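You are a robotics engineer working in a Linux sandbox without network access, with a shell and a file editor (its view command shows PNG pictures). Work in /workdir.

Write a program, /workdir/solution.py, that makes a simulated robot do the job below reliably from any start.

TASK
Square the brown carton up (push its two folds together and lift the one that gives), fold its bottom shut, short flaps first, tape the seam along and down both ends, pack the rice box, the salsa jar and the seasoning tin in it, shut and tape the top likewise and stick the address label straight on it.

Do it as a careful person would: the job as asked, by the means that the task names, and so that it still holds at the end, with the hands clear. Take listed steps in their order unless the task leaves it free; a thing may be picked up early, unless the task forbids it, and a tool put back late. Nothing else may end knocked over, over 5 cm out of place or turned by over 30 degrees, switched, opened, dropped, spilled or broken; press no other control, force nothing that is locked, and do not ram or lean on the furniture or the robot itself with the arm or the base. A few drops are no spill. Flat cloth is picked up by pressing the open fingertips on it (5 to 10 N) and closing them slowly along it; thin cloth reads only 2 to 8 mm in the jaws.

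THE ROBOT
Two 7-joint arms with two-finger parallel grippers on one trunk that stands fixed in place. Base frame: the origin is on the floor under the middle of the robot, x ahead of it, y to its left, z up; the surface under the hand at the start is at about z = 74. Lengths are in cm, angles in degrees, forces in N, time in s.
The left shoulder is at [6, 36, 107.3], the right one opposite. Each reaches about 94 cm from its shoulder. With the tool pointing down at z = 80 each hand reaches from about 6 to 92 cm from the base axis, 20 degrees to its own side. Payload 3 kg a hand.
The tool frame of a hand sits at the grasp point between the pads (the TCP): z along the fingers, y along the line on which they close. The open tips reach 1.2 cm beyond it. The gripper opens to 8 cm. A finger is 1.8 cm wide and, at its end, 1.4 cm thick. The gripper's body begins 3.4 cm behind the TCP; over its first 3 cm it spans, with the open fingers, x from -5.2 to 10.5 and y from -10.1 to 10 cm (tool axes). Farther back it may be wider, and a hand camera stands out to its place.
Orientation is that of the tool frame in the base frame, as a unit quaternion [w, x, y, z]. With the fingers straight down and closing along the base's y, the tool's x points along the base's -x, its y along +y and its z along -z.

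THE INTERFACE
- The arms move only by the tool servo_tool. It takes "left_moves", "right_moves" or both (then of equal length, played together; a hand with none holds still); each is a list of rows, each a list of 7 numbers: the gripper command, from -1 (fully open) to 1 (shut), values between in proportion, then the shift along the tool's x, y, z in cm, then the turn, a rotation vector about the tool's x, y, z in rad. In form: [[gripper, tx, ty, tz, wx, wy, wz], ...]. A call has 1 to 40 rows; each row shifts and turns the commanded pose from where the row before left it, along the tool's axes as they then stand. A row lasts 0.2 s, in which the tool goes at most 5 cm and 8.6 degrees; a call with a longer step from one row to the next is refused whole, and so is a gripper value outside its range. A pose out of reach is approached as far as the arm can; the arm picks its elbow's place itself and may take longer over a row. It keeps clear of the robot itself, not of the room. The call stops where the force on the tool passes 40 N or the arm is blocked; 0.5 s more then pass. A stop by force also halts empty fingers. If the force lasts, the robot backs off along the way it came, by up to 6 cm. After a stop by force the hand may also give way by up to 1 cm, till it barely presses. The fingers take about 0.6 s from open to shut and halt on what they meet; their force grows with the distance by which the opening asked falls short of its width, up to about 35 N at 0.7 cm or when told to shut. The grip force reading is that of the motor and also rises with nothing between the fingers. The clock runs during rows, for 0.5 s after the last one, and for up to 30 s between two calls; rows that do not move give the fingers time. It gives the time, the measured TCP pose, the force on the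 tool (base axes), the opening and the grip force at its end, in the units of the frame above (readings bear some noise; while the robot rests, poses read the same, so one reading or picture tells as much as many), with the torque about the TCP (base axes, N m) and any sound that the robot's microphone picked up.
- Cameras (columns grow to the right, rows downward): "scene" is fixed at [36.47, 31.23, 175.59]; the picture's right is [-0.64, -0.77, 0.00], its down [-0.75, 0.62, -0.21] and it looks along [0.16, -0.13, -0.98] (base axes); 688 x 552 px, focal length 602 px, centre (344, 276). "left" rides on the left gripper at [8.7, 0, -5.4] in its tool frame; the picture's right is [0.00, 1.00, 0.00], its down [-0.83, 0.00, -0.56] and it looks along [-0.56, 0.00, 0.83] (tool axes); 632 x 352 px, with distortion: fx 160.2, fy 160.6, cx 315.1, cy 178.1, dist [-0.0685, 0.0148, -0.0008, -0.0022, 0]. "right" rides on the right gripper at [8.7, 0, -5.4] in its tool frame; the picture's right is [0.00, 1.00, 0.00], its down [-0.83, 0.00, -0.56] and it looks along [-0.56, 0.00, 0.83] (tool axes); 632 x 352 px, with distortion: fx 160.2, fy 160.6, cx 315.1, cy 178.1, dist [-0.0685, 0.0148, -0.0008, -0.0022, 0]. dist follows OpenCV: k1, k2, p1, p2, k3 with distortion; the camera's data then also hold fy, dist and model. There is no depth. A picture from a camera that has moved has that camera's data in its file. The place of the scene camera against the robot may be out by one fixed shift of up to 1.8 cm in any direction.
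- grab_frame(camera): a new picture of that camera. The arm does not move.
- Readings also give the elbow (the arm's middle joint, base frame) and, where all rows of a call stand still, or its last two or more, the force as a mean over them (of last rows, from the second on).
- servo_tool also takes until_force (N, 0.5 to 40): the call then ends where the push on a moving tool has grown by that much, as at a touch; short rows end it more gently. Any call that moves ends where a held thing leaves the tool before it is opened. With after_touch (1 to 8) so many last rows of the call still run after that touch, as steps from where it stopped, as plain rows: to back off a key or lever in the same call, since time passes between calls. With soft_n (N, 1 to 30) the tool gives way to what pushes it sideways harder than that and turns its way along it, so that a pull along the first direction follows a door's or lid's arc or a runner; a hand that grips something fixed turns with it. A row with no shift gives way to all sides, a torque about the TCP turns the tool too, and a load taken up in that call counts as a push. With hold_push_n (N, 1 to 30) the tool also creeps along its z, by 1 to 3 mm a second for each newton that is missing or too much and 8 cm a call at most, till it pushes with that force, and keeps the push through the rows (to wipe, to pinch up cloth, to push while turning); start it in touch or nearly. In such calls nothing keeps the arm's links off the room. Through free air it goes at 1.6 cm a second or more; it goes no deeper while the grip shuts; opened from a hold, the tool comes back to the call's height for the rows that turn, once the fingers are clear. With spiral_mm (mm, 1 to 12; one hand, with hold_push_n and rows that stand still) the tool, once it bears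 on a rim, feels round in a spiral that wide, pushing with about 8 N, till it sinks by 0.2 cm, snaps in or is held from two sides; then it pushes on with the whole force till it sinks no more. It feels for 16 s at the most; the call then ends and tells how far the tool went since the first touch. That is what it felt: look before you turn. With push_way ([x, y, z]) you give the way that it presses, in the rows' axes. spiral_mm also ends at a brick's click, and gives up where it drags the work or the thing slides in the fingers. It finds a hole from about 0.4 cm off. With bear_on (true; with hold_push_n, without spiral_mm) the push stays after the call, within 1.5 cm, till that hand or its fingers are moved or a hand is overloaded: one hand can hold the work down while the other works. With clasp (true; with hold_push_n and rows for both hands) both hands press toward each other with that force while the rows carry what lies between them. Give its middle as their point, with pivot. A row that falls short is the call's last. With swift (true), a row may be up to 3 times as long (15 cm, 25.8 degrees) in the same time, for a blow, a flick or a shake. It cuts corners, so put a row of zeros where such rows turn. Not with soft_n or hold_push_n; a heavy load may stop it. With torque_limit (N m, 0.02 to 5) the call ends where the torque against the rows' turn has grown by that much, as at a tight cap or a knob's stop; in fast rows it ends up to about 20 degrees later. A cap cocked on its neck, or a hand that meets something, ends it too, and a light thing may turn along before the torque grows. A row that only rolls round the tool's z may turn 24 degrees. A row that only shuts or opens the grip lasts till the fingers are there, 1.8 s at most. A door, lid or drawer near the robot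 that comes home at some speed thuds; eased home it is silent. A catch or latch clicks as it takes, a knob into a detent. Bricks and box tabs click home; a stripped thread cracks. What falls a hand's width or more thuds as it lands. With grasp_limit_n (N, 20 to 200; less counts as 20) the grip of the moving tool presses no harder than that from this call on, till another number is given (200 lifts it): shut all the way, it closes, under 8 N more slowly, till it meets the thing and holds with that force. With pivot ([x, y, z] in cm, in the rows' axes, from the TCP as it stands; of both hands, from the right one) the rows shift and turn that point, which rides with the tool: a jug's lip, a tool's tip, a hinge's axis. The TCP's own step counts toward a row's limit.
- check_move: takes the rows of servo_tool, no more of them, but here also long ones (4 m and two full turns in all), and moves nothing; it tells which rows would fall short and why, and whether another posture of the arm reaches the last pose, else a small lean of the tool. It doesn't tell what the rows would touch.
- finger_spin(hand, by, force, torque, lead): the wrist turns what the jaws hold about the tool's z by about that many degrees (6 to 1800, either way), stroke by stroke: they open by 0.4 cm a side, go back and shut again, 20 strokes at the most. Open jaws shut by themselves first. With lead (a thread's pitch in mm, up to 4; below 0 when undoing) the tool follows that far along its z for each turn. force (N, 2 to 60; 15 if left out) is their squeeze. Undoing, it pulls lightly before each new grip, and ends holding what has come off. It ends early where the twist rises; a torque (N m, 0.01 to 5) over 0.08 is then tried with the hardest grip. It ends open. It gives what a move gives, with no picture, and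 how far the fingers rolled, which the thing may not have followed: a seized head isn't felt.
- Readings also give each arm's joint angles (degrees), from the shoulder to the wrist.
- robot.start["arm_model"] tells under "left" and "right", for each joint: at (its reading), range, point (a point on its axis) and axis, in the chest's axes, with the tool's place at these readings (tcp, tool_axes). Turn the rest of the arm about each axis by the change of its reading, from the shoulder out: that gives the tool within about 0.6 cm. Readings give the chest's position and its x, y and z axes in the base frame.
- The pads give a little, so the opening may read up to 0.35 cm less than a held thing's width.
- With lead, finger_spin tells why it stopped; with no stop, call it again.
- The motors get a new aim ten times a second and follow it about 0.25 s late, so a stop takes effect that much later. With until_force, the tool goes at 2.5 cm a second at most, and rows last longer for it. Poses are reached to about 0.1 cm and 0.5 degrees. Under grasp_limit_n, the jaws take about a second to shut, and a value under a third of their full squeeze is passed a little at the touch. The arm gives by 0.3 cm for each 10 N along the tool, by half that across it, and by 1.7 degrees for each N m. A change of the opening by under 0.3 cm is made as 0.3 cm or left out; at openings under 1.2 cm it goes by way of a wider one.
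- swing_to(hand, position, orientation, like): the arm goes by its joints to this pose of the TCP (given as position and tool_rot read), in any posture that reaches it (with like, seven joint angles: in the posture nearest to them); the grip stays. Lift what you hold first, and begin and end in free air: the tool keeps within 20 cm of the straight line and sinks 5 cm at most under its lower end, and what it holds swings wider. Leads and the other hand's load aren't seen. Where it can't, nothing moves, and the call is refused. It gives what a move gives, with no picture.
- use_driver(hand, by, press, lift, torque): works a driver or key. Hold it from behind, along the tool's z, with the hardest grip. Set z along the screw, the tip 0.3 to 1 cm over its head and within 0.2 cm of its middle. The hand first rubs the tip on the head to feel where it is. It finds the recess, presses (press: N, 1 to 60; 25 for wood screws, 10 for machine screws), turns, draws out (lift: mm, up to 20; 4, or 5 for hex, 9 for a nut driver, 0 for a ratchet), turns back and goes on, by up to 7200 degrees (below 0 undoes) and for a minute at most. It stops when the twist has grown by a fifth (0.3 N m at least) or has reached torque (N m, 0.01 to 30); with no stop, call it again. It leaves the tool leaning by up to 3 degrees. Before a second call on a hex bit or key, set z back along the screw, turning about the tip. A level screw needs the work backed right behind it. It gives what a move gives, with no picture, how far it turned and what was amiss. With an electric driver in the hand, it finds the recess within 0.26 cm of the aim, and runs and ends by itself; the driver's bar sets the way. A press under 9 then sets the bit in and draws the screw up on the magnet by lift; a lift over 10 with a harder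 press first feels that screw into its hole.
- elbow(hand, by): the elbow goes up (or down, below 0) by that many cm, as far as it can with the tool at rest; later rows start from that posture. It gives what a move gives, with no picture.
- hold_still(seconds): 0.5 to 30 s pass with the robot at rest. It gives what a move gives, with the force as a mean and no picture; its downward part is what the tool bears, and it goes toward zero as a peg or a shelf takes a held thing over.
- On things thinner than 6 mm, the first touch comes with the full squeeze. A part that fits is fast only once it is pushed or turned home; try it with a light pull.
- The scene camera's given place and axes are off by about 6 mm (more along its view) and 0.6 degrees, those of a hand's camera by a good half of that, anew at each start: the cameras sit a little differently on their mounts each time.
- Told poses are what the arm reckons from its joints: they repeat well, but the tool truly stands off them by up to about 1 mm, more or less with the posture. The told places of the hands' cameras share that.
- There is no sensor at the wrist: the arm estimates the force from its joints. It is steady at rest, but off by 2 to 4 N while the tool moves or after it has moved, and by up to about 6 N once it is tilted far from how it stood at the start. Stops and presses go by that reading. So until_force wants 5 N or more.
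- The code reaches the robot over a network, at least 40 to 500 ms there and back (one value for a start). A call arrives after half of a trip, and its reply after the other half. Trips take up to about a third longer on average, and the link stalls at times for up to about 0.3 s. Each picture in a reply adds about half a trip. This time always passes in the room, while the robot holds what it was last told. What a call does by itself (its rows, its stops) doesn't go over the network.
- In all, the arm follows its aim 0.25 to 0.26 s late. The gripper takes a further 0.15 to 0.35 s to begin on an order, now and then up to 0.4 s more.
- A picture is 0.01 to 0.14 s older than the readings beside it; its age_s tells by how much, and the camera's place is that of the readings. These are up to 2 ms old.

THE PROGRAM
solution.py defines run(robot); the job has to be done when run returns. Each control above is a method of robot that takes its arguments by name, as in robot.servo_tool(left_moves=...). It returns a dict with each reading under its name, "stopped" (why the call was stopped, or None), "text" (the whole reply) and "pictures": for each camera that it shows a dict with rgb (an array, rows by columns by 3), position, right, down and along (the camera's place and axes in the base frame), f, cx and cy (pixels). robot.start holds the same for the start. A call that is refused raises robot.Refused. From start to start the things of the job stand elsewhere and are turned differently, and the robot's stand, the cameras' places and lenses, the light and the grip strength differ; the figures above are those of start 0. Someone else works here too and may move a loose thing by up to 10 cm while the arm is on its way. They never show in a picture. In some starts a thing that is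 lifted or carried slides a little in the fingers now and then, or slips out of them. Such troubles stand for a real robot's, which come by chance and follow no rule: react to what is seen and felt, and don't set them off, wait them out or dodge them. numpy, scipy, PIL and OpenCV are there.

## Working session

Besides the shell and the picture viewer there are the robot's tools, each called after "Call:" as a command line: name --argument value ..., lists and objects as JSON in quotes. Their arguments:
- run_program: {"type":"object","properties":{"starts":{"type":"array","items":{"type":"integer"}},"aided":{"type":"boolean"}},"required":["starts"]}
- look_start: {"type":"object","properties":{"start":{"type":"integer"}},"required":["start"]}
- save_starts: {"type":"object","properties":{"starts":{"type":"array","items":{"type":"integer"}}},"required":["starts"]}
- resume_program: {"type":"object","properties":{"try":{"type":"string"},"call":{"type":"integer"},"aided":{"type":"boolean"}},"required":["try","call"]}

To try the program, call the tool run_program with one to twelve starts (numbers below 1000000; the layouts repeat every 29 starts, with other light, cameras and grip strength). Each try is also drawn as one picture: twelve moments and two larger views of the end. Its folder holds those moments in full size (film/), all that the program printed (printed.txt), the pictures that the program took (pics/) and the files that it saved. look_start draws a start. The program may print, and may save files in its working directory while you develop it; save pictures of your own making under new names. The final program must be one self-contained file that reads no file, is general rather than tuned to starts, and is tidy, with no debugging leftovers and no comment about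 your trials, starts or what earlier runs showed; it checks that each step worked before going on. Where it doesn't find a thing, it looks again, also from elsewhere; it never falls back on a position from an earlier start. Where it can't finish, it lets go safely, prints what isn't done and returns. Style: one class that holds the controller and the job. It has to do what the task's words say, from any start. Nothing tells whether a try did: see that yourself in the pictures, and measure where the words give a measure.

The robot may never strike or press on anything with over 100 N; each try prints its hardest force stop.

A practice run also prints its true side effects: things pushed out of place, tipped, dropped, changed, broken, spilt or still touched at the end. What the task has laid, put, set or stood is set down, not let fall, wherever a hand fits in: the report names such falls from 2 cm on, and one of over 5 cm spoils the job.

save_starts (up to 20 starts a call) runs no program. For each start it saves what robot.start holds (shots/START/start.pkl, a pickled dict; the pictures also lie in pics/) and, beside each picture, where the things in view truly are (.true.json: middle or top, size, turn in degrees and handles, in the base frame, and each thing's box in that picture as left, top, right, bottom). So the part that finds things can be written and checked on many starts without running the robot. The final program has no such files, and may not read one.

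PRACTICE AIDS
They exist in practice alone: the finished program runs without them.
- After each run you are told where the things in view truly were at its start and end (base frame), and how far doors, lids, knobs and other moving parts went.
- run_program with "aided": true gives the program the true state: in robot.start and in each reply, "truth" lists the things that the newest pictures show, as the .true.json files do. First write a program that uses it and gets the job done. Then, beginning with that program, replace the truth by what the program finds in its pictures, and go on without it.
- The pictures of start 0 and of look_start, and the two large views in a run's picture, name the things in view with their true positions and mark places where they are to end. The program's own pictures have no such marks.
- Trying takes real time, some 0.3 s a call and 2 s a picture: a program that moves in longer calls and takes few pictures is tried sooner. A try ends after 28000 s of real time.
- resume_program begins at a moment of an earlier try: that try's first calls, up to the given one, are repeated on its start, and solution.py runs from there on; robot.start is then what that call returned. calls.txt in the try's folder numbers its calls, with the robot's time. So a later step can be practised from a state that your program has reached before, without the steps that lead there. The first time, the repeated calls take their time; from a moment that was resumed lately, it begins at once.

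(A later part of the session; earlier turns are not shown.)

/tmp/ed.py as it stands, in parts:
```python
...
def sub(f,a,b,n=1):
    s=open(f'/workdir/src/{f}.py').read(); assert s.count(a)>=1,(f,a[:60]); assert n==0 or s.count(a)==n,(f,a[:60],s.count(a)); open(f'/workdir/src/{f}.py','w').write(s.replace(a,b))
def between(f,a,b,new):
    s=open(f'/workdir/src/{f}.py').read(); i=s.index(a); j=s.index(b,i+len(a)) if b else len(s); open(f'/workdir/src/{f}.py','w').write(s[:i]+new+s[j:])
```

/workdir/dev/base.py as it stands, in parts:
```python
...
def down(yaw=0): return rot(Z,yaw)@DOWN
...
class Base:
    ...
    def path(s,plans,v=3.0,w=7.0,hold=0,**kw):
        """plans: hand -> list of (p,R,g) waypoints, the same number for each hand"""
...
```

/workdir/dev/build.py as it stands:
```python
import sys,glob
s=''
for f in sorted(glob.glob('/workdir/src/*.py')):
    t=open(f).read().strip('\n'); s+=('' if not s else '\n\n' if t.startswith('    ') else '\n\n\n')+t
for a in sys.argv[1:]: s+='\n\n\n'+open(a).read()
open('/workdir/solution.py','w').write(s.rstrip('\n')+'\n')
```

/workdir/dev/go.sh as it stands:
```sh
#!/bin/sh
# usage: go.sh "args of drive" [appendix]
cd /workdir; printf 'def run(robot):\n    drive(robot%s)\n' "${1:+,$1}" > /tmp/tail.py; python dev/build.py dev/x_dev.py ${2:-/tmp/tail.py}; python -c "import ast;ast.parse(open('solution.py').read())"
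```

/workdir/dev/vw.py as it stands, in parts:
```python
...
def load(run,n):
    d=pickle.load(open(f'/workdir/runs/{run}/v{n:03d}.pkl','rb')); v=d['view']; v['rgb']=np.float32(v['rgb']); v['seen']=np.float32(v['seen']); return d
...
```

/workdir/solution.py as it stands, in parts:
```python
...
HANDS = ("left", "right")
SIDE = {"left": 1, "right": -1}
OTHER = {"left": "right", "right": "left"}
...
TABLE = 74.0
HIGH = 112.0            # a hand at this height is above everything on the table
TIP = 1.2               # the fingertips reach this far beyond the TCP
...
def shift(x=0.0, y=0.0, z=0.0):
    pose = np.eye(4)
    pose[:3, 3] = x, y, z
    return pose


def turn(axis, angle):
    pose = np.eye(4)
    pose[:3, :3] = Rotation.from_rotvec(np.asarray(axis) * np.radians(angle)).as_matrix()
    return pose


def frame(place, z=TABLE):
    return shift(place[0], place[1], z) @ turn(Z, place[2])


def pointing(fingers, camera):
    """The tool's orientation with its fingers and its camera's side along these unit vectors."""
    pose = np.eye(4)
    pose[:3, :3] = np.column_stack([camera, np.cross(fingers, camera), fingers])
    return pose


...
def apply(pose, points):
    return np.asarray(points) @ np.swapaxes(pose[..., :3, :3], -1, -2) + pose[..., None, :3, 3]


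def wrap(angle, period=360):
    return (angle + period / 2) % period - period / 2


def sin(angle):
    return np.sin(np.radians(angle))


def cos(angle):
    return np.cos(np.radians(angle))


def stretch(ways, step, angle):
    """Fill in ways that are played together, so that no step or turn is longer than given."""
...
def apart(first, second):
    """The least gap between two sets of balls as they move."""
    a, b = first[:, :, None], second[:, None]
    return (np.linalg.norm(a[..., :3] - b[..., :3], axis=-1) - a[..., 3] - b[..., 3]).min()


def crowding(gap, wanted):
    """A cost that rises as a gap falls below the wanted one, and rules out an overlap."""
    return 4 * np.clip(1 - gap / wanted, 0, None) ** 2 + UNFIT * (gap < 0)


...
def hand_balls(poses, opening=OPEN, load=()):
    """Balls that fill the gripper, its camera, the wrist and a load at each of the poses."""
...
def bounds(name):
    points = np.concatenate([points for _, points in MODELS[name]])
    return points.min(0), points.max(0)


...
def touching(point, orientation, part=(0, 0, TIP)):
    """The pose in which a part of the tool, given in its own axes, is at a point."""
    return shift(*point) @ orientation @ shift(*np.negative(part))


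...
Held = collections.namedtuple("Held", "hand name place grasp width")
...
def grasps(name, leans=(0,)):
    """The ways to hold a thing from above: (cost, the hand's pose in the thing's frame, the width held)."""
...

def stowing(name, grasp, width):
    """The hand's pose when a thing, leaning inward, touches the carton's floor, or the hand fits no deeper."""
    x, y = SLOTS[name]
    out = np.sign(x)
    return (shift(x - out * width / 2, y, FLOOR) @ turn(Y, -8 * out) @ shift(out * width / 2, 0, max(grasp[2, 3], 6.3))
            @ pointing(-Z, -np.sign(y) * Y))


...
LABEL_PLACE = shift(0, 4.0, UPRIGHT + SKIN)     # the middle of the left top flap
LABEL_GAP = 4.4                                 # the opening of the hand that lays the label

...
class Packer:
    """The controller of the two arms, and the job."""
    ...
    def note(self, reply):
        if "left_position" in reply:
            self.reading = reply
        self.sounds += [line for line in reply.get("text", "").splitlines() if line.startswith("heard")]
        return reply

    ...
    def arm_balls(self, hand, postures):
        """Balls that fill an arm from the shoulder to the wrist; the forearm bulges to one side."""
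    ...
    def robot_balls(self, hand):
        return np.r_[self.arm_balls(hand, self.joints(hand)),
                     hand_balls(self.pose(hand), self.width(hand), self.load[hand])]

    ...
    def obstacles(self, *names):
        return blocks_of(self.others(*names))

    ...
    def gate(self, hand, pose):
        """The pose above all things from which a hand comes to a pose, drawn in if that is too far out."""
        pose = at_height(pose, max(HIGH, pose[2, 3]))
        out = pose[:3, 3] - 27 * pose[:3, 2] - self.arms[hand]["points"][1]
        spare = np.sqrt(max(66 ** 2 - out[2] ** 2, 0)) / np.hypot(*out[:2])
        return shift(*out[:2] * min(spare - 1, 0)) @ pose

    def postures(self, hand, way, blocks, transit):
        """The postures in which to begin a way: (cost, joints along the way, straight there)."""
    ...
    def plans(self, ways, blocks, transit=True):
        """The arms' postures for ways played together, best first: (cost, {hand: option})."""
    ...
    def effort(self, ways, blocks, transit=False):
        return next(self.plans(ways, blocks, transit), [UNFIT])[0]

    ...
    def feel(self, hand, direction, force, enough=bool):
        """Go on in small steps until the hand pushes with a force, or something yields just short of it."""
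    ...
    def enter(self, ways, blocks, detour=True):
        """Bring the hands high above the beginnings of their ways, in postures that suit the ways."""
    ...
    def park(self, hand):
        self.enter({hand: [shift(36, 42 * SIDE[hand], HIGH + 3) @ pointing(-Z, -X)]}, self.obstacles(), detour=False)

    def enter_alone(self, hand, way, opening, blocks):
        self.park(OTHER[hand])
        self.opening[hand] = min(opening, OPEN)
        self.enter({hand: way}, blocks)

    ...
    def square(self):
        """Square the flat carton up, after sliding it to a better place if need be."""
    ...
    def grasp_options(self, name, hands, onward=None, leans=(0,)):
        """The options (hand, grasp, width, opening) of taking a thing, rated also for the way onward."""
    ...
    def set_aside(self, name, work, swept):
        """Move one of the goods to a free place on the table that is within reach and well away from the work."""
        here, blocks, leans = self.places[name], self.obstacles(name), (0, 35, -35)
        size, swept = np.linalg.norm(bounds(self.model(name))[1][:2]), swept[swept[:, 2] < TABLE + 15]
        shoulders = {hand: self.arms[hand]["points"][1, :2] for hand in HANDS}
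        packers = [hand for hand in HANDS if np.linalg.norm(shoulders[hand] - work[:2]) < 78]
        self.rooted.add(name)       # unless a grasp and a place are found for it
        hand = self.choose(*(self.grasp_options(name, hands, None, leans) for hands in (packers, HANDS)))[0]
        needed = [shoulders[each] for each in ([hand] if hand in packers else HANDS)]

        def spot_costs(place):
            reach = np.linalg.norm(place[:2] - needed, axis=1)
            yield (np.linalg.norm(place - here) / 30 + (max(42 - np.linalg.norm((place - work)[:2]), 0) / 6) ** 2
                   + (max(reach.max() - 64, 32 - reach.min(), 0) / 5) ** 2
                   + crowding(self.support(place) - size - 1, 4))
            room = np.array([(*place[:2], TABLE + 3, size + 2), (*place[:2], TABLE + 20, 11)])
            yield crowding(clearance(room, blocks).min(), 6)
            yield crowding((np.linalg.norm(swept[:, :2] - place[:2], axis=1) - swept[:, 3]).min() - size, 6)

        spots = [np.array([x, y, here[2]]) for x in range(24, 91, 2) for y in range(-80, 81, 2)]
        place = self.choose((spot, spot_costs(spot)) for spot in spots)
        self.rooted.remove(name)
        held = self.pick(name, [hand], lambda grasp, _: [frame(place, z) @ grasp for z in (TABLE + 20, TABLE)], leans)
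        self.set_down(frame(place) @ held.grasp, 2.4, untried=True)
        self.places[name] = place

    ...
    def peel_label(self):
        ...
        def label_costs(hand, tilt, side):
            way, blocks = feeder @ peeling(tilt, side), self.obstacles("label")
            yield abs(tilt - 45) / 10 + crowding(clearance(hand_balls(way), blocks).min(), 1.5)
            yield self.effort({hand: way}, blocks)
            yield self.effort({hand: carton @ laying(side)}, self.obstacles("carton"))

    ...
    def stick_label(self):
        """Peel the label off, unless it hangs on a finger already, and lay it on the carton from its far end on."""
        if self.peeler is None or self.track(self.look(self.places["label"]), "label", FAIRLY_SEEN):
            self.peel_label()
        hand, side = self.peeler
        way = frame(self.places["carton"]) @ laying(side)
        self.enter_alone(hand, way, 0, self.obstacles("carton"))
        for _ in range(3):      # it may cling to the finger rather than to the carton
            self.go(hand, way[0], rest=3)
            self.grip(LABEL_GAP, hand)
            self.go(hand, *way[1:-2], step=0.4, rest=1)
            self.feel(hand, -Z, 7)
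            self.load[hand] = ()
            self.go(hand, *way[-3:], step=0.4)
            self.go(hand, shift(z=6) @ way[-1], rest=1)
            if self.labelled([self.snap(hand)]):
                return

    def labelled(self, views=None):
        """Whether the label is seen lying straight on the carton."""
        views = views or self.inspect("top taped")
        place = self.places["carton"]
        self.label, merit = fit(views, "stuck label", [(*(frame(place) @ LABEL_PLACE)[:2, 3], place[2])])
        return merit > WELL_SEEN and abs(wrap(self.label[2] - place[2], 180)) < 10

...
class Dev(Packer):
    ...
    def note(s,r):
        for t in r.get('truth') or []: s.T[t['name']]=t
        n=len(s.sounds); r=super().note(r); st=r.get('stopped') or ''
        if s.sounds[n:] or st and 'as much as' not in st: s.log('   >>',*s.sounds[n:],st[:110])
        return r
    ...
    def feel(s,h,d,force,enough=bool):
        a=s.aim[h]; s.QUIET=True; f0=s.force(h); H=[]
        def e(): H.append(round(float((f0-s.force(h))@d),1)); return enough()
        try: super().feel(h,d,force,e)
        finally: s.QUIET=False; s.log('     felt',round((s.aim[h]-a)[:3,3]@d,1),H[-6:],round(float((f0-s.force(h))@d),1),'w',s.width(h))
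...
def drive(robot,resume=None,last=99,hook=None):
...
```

```bash
cd /workdir && cat > /tmp/e1.py <<'EOF'
from ed import *
sub('''        hand = self.choose(*(self.grasp_options(name, hands, None, leans) for hands in (packers, HANDS)))[0]
''','''        hand, grasp = self.choose(*(self.grasp_options(name, hands, None, leans) for hands in (packers, HANDS)))[:2]
''')
sub('''            yield crowding((np.linalg.norm(swept[:, :2] - place[:2], axis=1) - swept[:, 3]).min() - size, 6)
''','''            yield crowding((np.linalg.norm(swept[:, :2] - place[:2], axis=1) - swept[:, 3]).min() - size, 6)
            ways = {hand: lowering(place, grasp), OTHER[hand]: [parked(OTHER[hand])] * 2}
            yield self.effort(ways, blocks) / 2
''')
sub('''lambda grasp, _: [frame(place, z) @ grasp for z in (TABLE + 20, TABLE)], leans)''','''lambda grip, _: lowering(place, grip), leans)''')
sub('''        self.enter({hand: [shift(36, 42 * SIDE[hand], HIGH + 3) @ pointing(-Z, -X)]}, self.obstacles(), detour=False)''','''        self.enter({hand: [parked(hand)]}, self.obstacles(), detour=False)''')
sub('''def stowing(name''','''def parked(hand):
    return shift(36, 42 * SIDE[hand], HIGH + 3) @ pointing(-Z, -X)


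def lowering(place, grasp):
    return [frame(place, height) @ grasp for height in (TABLE + 20, TABLE)]


def stowing(name''')
EOF
cat dev/ed.py; dev/py /tmp/e1.py; python dev/build.py
cat > dev/t_aside.py <<'EOF'
import sys,glob,pickle; sys.path.insert(0,'/workdir')
from solution import *
import __main__; __main__.Held=Held
np.set_printoptions(precision=1, suppress=True, linewidth=170)
class Stop(Exception): pass
class P(Packer):
    def choose(s,*g):
        t=time.process_time(); c=super().choose(*g); print('  chose',[x.args[4:] if isinstance(x,partial) else x if not isinstance(x,np.ndarray) or x.ndim==1 else x[:3,[0,3]].T.ravel() for x in c if not isinstance(x,list)] if isinstance(c,tuple) else c,f'{time.process_time()-t:.0f}s'); return c
    def pick(s,name,hands,onward,leans):
        h,g,w,o=s.choose(s.grasp_options(name,hands,onward,leans)); return Held(h,name,s.places.pop(name),g,w)
    def set_down(s,*a,**k): pass
    def carry(s,*a): raise Stop
    def inspect(s,*a): raise Stop
for f in sys.argv[1:]:
    s=P.__new__(P); s.__dict__.update(pickle.load(open(f,'rb'))); s.shunned={h:[] for h in HANDS}; print(f,s.table.round(1).tolist(),{k:v.round(0).tolist() for k,v in s.places.items()})
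    try: s.square()
    except Stop: pass
EOF
python dev/t_aside.py runs/104_start2031/state1.pkl
```

```text
import re
def sub(f,a,b,n=1):
    s=open(f'/workdir/src/{f}.py').read(); assert s.count(a)>=1,(f,a[:60]); assert n==0 or s.count(a)==n,(f,a[:60],s.count(a)); open(f'/workdir/src/{f}.py','w').write(s.replace(a,b))
def between(f,a,b,new):
    s=open(f'/workdir/src/{f}.py').read(); i=s.index(a); j=s.index(b,i+len(a)) if b else len(s); open(f'/workdir/src/{f}.py','w').write(s[:i]+new+s[j:])
runs/104_start2031/state1.pkl [[-1.0, -0.0, 28.3], [0.0, -1.0, -39.6], [1.0, 0.0, -71.8], [-0.0, 1.0, -58.8]] {'carton': [50.0, 20.0, 80.0], 'gun': [54.0, -11.0, 21.0], 'label': [62.0, 53.0, -5.0], 'rice': [47.0, 49.0, 130.0], 'jar': [30.0, 2.0, 0.0], 'tin': [38.0, 55.0, 92.0], 'leaflet': [83.0, 20.0, -4.0]}
  chose [np.float64(1.6752668847275496), array([48., 24.,  6.]), (0, 0, 0)] 22s
  chose ['left', array([-1. ,  0. ,  0. ,  1.2,  0. ,  6.6]), np.float64(4.0), np.float64(6.4)] 0s
  chose [ 38. -28. 130.] 0s
  chose ['left', array([-1. ,  0. ,  0. ,  1.2,  0. ,  6.6]), np.float64(4.0), np.float64(6.4)] 0sTraceback (most recent call last):
  File "/tmp/e1.py", line 2, in <module>
    sub('''        hand = self.choose(*(self.grasp_options(name, hands, None, leans) for hands in (packers, HANDS)))[0]
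    ~~~^^^^^^^^^^^^^^^^^^^^^^^^^^^^^^^^^^^^^^^^^^^^^^^^^^^^^^^^^^^^^^^^^^^^^^^^^^^^^^^^^^^^^^^^^^^^^^^^^^^^^^^^^^^^^^^^
    ''','''        hand, grasp = self.choose(*(self.grasp_options(name, hands, None, leans) for hands in (packers, HANDS)))[:2]
    ^^^^^^^^^^^^^^^^^^^^^^^^^^^^^^^^^^^^^^^^^^^^^^^^^^^^^^^^^^^^^^^^^^^^^^^^^^^^^^^^^^^^^^^^^^^^^^^^^^^^^^^^^^^^^^^^^^^^^^^^^^^
    ''')
    ^^^^
TypeError: sub() missing 1 required positional argument: 'b'
```

```bash
cd /workdir && python - <<'EOF'
s=open('/tmp/e1.py').read()
parts=s.split("sub('''")
files=['d_job','d_job','d_job','c_motion','b_ways']
o=parts[0]
for f,p in zip(files,parts[1:]): o+=f"sub('{f}','''"+p
open('/tmp/e1.py','w').write(o)
EOF
dev/py /tmp/e1.py; python dev/build.py; python dev/t_aside.py runs/104_start2031/state1.pkl; grep -n "def table_of" -A42 src/b_sight.py
```

```text
runs/104_start2031/state1.pkl [[-1.0, -0.0, 28.3], [0.0, -1.0, -39.6], [1.0, 0.0, -71.8], [-0.0, 1.0, -58.8]] {'carton': [50.0, 20.0, 80.0], 'gun': [54.0, -11.0, 21.0], 'label': [62.0, 53.0, -5.0], 'rice': [47.0, 49.0, 130.0], 'jar': [30.0, 2.0, 0.0], 'tin': [38.0, 55.0, 92.0], 'leaflet': [83.0, 20.0, -4.0]}
  chose [np.float64(1.6752668847275496), array([48., 24.,  6.]), (0, 0, 0)] 22s
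  chose ['left', array([-1. ,  0. ,  0. ,  1.2,  0. ,  6.6]), np.float64(4.0), np.float64(6.4)] 0s
  chose [ 38. -28. 130.] 0s
  chose ['left', array([-1. ,  0. ,  0. ,  1.2,  0. ,  6.6]), np.float64(4.0), np.float64(6.4)] 0s
310:def table_of(views, things):
311-    """The table as half planes, its near edge first; where no edge is seen, the things bound it."""
312-    points, views = corners_of(things), [without(view, things) for view in views]
313-    near = table_edge(views, points, np.degrees(np.arctan2(*-things["flat"][1::-1])) + np.arange(-50, 50))
314-    if near is None:
315-        return around(things, 0)
316-    edges = [table_edge(views, points, [angle]) or (angle, apply(turn(Z, -angle), points)[:, 0].max())
317-             for angle in near[0] + np.arange(0, 360, 90)]
318-    return np.array([(cos(angle), sin(angle), -distance) for angle, distance in edges])
```

```bash
cd /workdir && cat > /tmp/e1.py <<'EOF'
from ed import *
sub('d_job','''            ways = {hand: lowering(place, grasp), OTHER[hand]: [parked(OTHER[hand])] * 2}
            yield self.effort(ways, blocks) / 2
''','''            yield self.effort({hand: lowering(place, grasp), OTHER[hand]: [parked(OTHER[hand])] * 2}, blocks)
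''')
EOF
dev/py /tmp/e1.py; python dev/build.py; python - <<'EOF'
s=open('/workdir/dev/t_aside.py').read()
s=s.replace('''    try: s.square()
    except Stop: pass''','''    for k in range(4):
        try: s.square()
        except Stop: break
        except RuntimeError as e: print('  ERR',e,s.rooted)''')
open('/workdir/dev/t_aside.py','w').write(s)
EOF
time python dev/t_aside.py runs/104_start2031/state1.pkl; grep -h "^\[.*{'carton'" runs/104_*/log.txt runs/097_*/log.txt | sed 's/.*} //'
```

```text
runs/104_start2031/state1.pkl [[-1.0, -0.0, 28.3], [0.0, -1.0, -39.6], [1.0, 0.0, -71.8], [-0.0, 1.0, -58.8]] {'carton': [50.0, 20.0, 80.0], 'gun': [54.0, -11.0, 21.0], 'label': [62.0, 53.0, -5.0], 'rice': [47.0, 49.0, 130.0], 'jar': [30.0, 2.0, 0.0], 'tin': [38.0, 55.0, 92.0], 'leaflet': [83.0, 20.0, -4.0]}
  chose [np.float64(1.6752668847275496), array([48., 24.,  6.]), (0, 0, 0)] 22s
  chose ['left', array([-1. ,  0. ,  0. ,  1.2,  0. ,  6.6]), np.float64(4.0), np.float64(6.4)] 0s
  chose [ 38. -28. 130.] 0s
  chose ['left', array([-1. ,  0. ,  0. ,  1.2,  0. ,  6.6]), np.float64(4.0), np.float64(6.4)] 0s
[[-1.0, 0.01, 48.39], [-0.01, -1.0, -49.74], [1.0, -0.01, -91.46], [0.01, 1.0, -46.69]]
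[[-1.0, -0.0, 28.7], [0.0, -1.0, -23.32], [1.0, 0.0, -74.24], [-0.0, 1.0, -61.01]]
[[-1.0, 0.0, 38.54], [-0.0, -1.0, -49.47], [1.0, -0.0, -76.46], [0.0, 1.0, -72.16]]
[[-1.0, -0.01, 33.84], [0.01, -1.0, -27.41], [1.0, 0.01, -79.64], [-0.01, 1.0, -71.84]]
[[-1.0, 0.0, 48.14], [-0.0, -1.0, -29.12], [1.0, -0.0, -97.28], [0.0, 1.0, -71.86]]
[[-1.0, -0.0, 33.16], [0.0, -1.0, -44.84], [1.0, 0.0, -71.05], [-0.0, 1.0, -76.7]]
[[-1.0, -0.0, 28.19], [0.0, -1.0, -44.81], [1.0, 0.0, -66.25], [-0.0, 1.0, -77.04]]
[[-1.0, -0.0, 28.32], [0.0, -1.0, -39.65], [1.0, 0.0, -71.83], [-0.0, 1.0, -58.84]]
[[-1.0, 0.0, 48.29], [-0.0, -1.0, -49.75], [1.0, -0.0, -98.78], [0.0, 1.0, -72.25]]
[[-1.0, -0.01, 53.54], [0.01, -1.0, -45.33], [1.0, 0.01, -91.14], [-0.01, 1.0, -76.45]]
[[-1.0, 0.0, 33.32], [-0.0, -1.0, -50.18], [1.0, -0.0, -78.4], [0.0, 1.0, -54.87]]
[[-1.0, 0.01, 38.52], [-0.01, -1.0, -49.56], [1.0, -0.01, -76.43], [0.01, 1.0, -72.04]]
[[-1.0, 0.01, 52.73], [-0.01, -1.0, -44.22], [1.0, -0.01, -91.27], [0.01, 1.0, -65.73]]
[[-1.0, -0.0, 38.49], [0.0, -1.0, -19.36], [1.0, 0.0, -85.29], [-0.0, 1.0, -55.16]]
[[-1.0, 0.0, 38.29], [-0.0, -1.0, -24.06], [1.0, -0.0, -80.77], [0.0, 1.0, -56.17]]
[[-1.0, 0.01, 23.48], [-0.01, -1.0, -49.6], [1.0, -0.01, -67.31], [0.01, 1.0, -72.23]]
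[[-0.7, 0.71, 47.95], [-0.71, -0.7, -39.61], [0.7, -0.71, -88.34], [0.71, 0.7, -68.88]]
[[-1.0, 0.0, 28.5], [-0.0, -1.0, -45.24], [1.0, -0.0, -74.28], [0.0, 1.0, -66.19]]
[[-1.0, 0.0, 23.21], [-0.0, -1.0, -44.88], [1.0, -0.0, -70.3], [0.0, 1.0, -76.51]]
[[-1.0, -0.01, 38.68], [0.01, -1.0, -31.89], [1.0, 0.01, -86.37], [-0.01, 1.0, -51.0]]
[[-1.0, 0.0, 38.64], [-0.0, -1.0, -50.15], [1.0, -0.0, -84.39], [0.0, 1.0, -57.07]]
[[-1.0, -0.01, 38.8], [0.01, -1.0, -49.96], [1.0, 0.01, -79.64], [-0.01, 1.0, -71.68]]
[[-1.0, -0.0, 28.58], [0.0, -1.0, -21.31], [1.0, 0.0, -76.44], [-0.0, 1.0, -66.57]]
[[-1.0, 0.01, 38.1], [-0.01, -1.0, -49.51], [1.0, -0.01, -76.4], [0.01, 1.0, -54.47]]
real	0m23.177s
user	0m22.987s
sys	0m0.377s
```

```bash
cd /workdir && cat > /tmp/t2.py <<'EOF'
import sys,glob,pickle; sys.path.insert(0,'/workdir')
from solution import *
import __main__; __main__.Held=Held
np.set_printoptions(precision=1, suppress=True, linewidth=170)
s=Packer.__new__(Packer); s.__dict__.update(pickle.load(open('/workdir/runs/104_start2031/state1.pkl','rb'))); s.shunned={h:[] for h in HANDS}
s.reading=dict(s.reading); s.reading['left_joint angles']=[-47,-53,26,147,20,84,-33]; s.reading['right_joint angles']=[18,-51,-22,147,-17,82,6]
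for h in HANDS:
    s.aim[h]=parked(h); s.reading[h+'_position']=parked(h)[:3,3]; s.reading[h+'_tool_rot']=[0,0,1,0]
g=[x for x in grasps('rice')][0][1]; place=np.array([38,-28,130.]); s.places.pop('rice')
way=lowering(place,g); B=s.obstacles('carton')
print(s.effort({'left':way},B), s.effort({'left':way},B,True), s.effort({'left':way,'right':[parked('right')]*2},B))
W=stretch({'left':[s.gate('left',way[0]),*way]},6,14)['left']; print(W[0][:3,3])
for c,tr,st in s.postures('left',W,B,True)[:5]: print(c,tr[0],st,apart(s.arm_balls('left',tr)[:,2:],s.robot_balls('right')[None]))
print(apart(hand_balls(W),s.robot_balls('right')[None]))
for c,ch in list(s.plans({'left':way,'right':[parked('right')]*2},B,False))[:3]: print(c,ch['left'][0][0],ch['right'][0][0])
EOF
python /tmp/t2.py
```

```text
0.3215325767765164 20.0 0.3272842699435848
[ 31.7 -15.9 112. ]
1.2518016675528658 [   7.8    6.6   58.2  106.7   -6.    69.9 -162.1] False -0.24501502795794128
1.2553441943223629 [ -12.4   25.9   87.4  105.6  -26.8   74.9 -147.7] False -0.24501501577127716
1.2569304114992215 [  14.5    5.6   51.   106.7   -4.6   69.8 -163.1] False -0.24501509617162398
1.2693756984140907 [  25.7    4.6   39.1  106.8   -3.1   69.7 -164.2] False -0.24501523489446964
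1.2902286054813823 [  38.1    4.    26.3  106.8   -1.9   69.7 -165. ] False -0.24501534231358768
-0.3450155436500575
0.3272842699435848 [   7.8    6.6   58.2  106.7   -6.    69.9 -162.1] [ 21.8 -52.3 -24.2 147.1 -19.1  83.1   8.9]
0.32728426994358506 [   7.8    6.6   58.2  106.7   -6.    69.9 -162.1] [ 30.2 -55.6 -29.5 146.5 -24.1  85.7  14.4]
0.3272842699435867 [   7.8    6.6   58.2  106.7   -6.    69.9 -162.1] [ 34.  -57.4 -31.8 146.3 -26.4  87.1  17. ]
```

```bash
cd /workdir && cat > /tmp/e1.py <<'EOF'
from ed import *
sub('d_job','''            yield self.effort({hand: lowering(place, grasp), OTHER[hand]: [parked(OTHER[hand])] * 2}, blocks)
''','''            yield crowding(np.linalg.norm(place[:2] - parked(OTHER[hand])[:2, 3]) - 24, 6)
            yield self.effort({hand: lowering(place, grasp)}, blocks)
''')
EOF
dev/py /tmp/e1.py; python dev/build.py; time python dev/t_aside.py runs/104_start2031/state1.pkl; grep -n "def table_edge" -A32 src/b_sight.py
```

```text
runs/104_start2031/state1.pkl [[-1.0, -0.0, 28.3], [0.0, -1.0, -39.6], [1.0, 0.0, -71.8], [-0.0, 1.0, -58.8]] {'carton': [50.0, 20.0, 80.0], 'gun': [54.0, -11.0, 21.0], 'label': [62.0, 53.0, -5.0], 'rice': [47.0, 49.0, 130.0], 'jar': [30.0, 2.0, 0.0], 'tin': [38.0, 55.0, 92.0], 'leaflet': [83.0, 20.0, -4.0]}
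  chose [np.float64(1.6752668847275496), array([48., 24.,  6.]), (0, 0, 0)] 24s
  chose ['left', array([-1. ,  0. ,  0. ,  1.2,  0. ,  6.6]), np.float64(4.0), np.float64(6.4)] 0s
  chose [ 38.  -8. 130.] 0s
  chose ['left', array([-1. ,  0. ,  0. ,  1.2,  0. ,  6.6]), np.float64(4.0), np.float64(6.4)] 0s
272:def table_edge(views, points, angles):
273-    """The table's edge beyond the points in one of some directions: (direction, distance), or None."""
274-    best, found = 0.4, None
275-    for angle in angles:
276-        local = apply(turn(Z, -angle), points)
277-        along, out = np.meshgrid(np.linspace(local[:, 1].min() - 12, local[:, 1].max() + 12, 80),
278-                                 local[:, 0].max() + np.arange(-5, 30, 0.5))
279-        grid = apply(turn(Z, angle), np.dstack([out, along, np.full_like(out, TABLE)]))
280-        steps, seen = 0, 0
281-        for view in views:
282-            pixels = project(view, grid)
283-            rgb, shown = np.log(sample(view["rgb"], pixels) + 0.1), sample(view["seen"], pixels) > 0.99
284-            shown = shown[:-3] & shown[3:]
285-            grey = (np.ptp(rgb[:-3], axis=-1) < 0.25) * np.clip(2 - np.abs(rgb[:-3].mean(-1) - 0.1) / 0.27, 0, 1)
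286-            steps += (shown * grey * np.minimum(np.abs(rgb[3:] - rgb[:-3]).max(-1) / 0.3, 1) ** 2).sum(1)
287-            seen += shown.sum(1)
288-        scores = np.convolve(steps / (seen + 10), np.ones(3) / 3, "same")
289-        if scores.max() > best:
290-            best, found = scores.max(), (angle, out[scores.argmax(), 0] + 0.75)
291-    return found
292-
293-
294-def corners_of(things):
295-    return np.concatenate([apply(frame(place), points) for name, place in things.items() if name != "leaflet"
296-                           for _, points in MODELS[name]])
297-
298-
299-def around(things, margin):
300-    """The half planes that hold some things with a margin."""
301-    return np.r_[AHEAD, ConvexHull(corners_of(things)[:, :2]).equations - (0, 0, margin)]
302-
303-
304-def beside(place):
real	0m24.600s
user	0m24.243s
sys	0m0.488s
```

```bash
cd /workdir && cat > /tmp/e1.py <<'EOF'
from ed import *
between('b_ways','LABEL_GAP = 4.4',None,'''LABEL_GAP = 4.4                                 # the opening of the hand that presses the label down


def laying(side):
    """The way of the shut hand that sets the label's far end down and lowers the rest."""
    points = [(5.7 - chord * cos(angle), chord * sin(angle))
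              for angle, chord in ((53, 10.8), (52, 10.6), (40, 10.5), (25, 10.2), (15.5, 9.8))]
    return [LABEL_PLACE @ shift(x, 0, z) @ turn(Y, 45) @ pointing(X, side * Y)
            for x, z in (np.add(points[0], (0, 3)), *points)]


def leaving(side):
    """The way of the lower fingertip as the open hand rolls its other finger onto the label, and draws back."""
    return [LABEL_PLACE @ touching((x, 0, z), turn(Y, tilt) @ pointing(X, side * Y), (0, -side * LABEL_GAP / 2, TIP))
            for x, z, tilt in ((-3.5, 1.9, 45), (-4.4, 2.2, 65), (-5.2, 2.4, 85), (-5.4, 2.2, 105),
                               (-8.4, 2.2, 105), (-8.4, 8, 90))]
''')
sub('d_job','''self.effort({hand: carton @ laying(side)}''','''self.effort({hand: carton @ (laying(side) + leaving(side))}''')
between('d_job','''        way = frame(self.places["carton"]) @ laying(side)''','''    def labelled(''','''        down, off = (frame(self.places["carton"]) @ way(side) for way in (laying, leaving))
        self.enter_alone(hand, [*down, *off], 0, self.obstacles("carton"))
        self.go(hand, down[0], rest=3)
        self.go(hand, *down[1:], step=0.4, rest=5)
        self.opening[hand], self.load[hand] = 1.4, ()
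        self.go(hand, shift(z=0.4) @ down[-1], rest=4)
        self.opening[hand] = LABEL_GAP
        self.go(hand, off[0], step=0.8, rest=3)
        self.go(hand, *off[1:-2], step=0.4, rest=1)
        self.feel(hand, -Z, 7)
        self.go(hand, *off[-3:], step=0.4)

''')
EOF
dev/py /tmp/e1.py; cat > /tmp/x.py <<'EOF'
def run(robot):
    global LABEL_PLACE
    s=drive(robot,last=1)
    if s.state!='tall': return
    LABEL_PLACE=shift(0,0,bounds('tall')[1][2]); s.step=15
    def lab():
        r=s.note(s.robot.grab_frame(camera='scene')); r2=s.note(s.robot.grab_frame(camera=s.peeler[0])); P=np.linalg.inv(frame(s.places['carton'])@LABEL_PLACE)
        o=[(apply(P,[x['centre']])[0].round(1).tolist(),int(wrap(x.get('yaw',0)-s.places['carton'][2]+90,180)),x.get('tilt')) for x in (r.get('truth') or [])+(r2.get('truth') or []) if 'address' in x['name']]
        return o[-1] if o else None
    go=s.go; out=[]
    def g(hand,*w,**k):
        r=go(hand,*w,**k)
        if s.peeler and (k.get('rest',0)>1 or k.get('step')==0.4 and len(w)>1): out.append(lab())
        return r
    s.go=g
    try: s.stick_label()
    except Exception as e: print('ERR',e)
    print(s.peeler,*out)
EOF
dev/go.sh "" /tmp/x.py; python -c "
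from solution import *
print(bounds('tall'))"
```

```text
(array([-13.1,  -8.3,   0. ]), array([13.1,  8.3, 23.6]))
```

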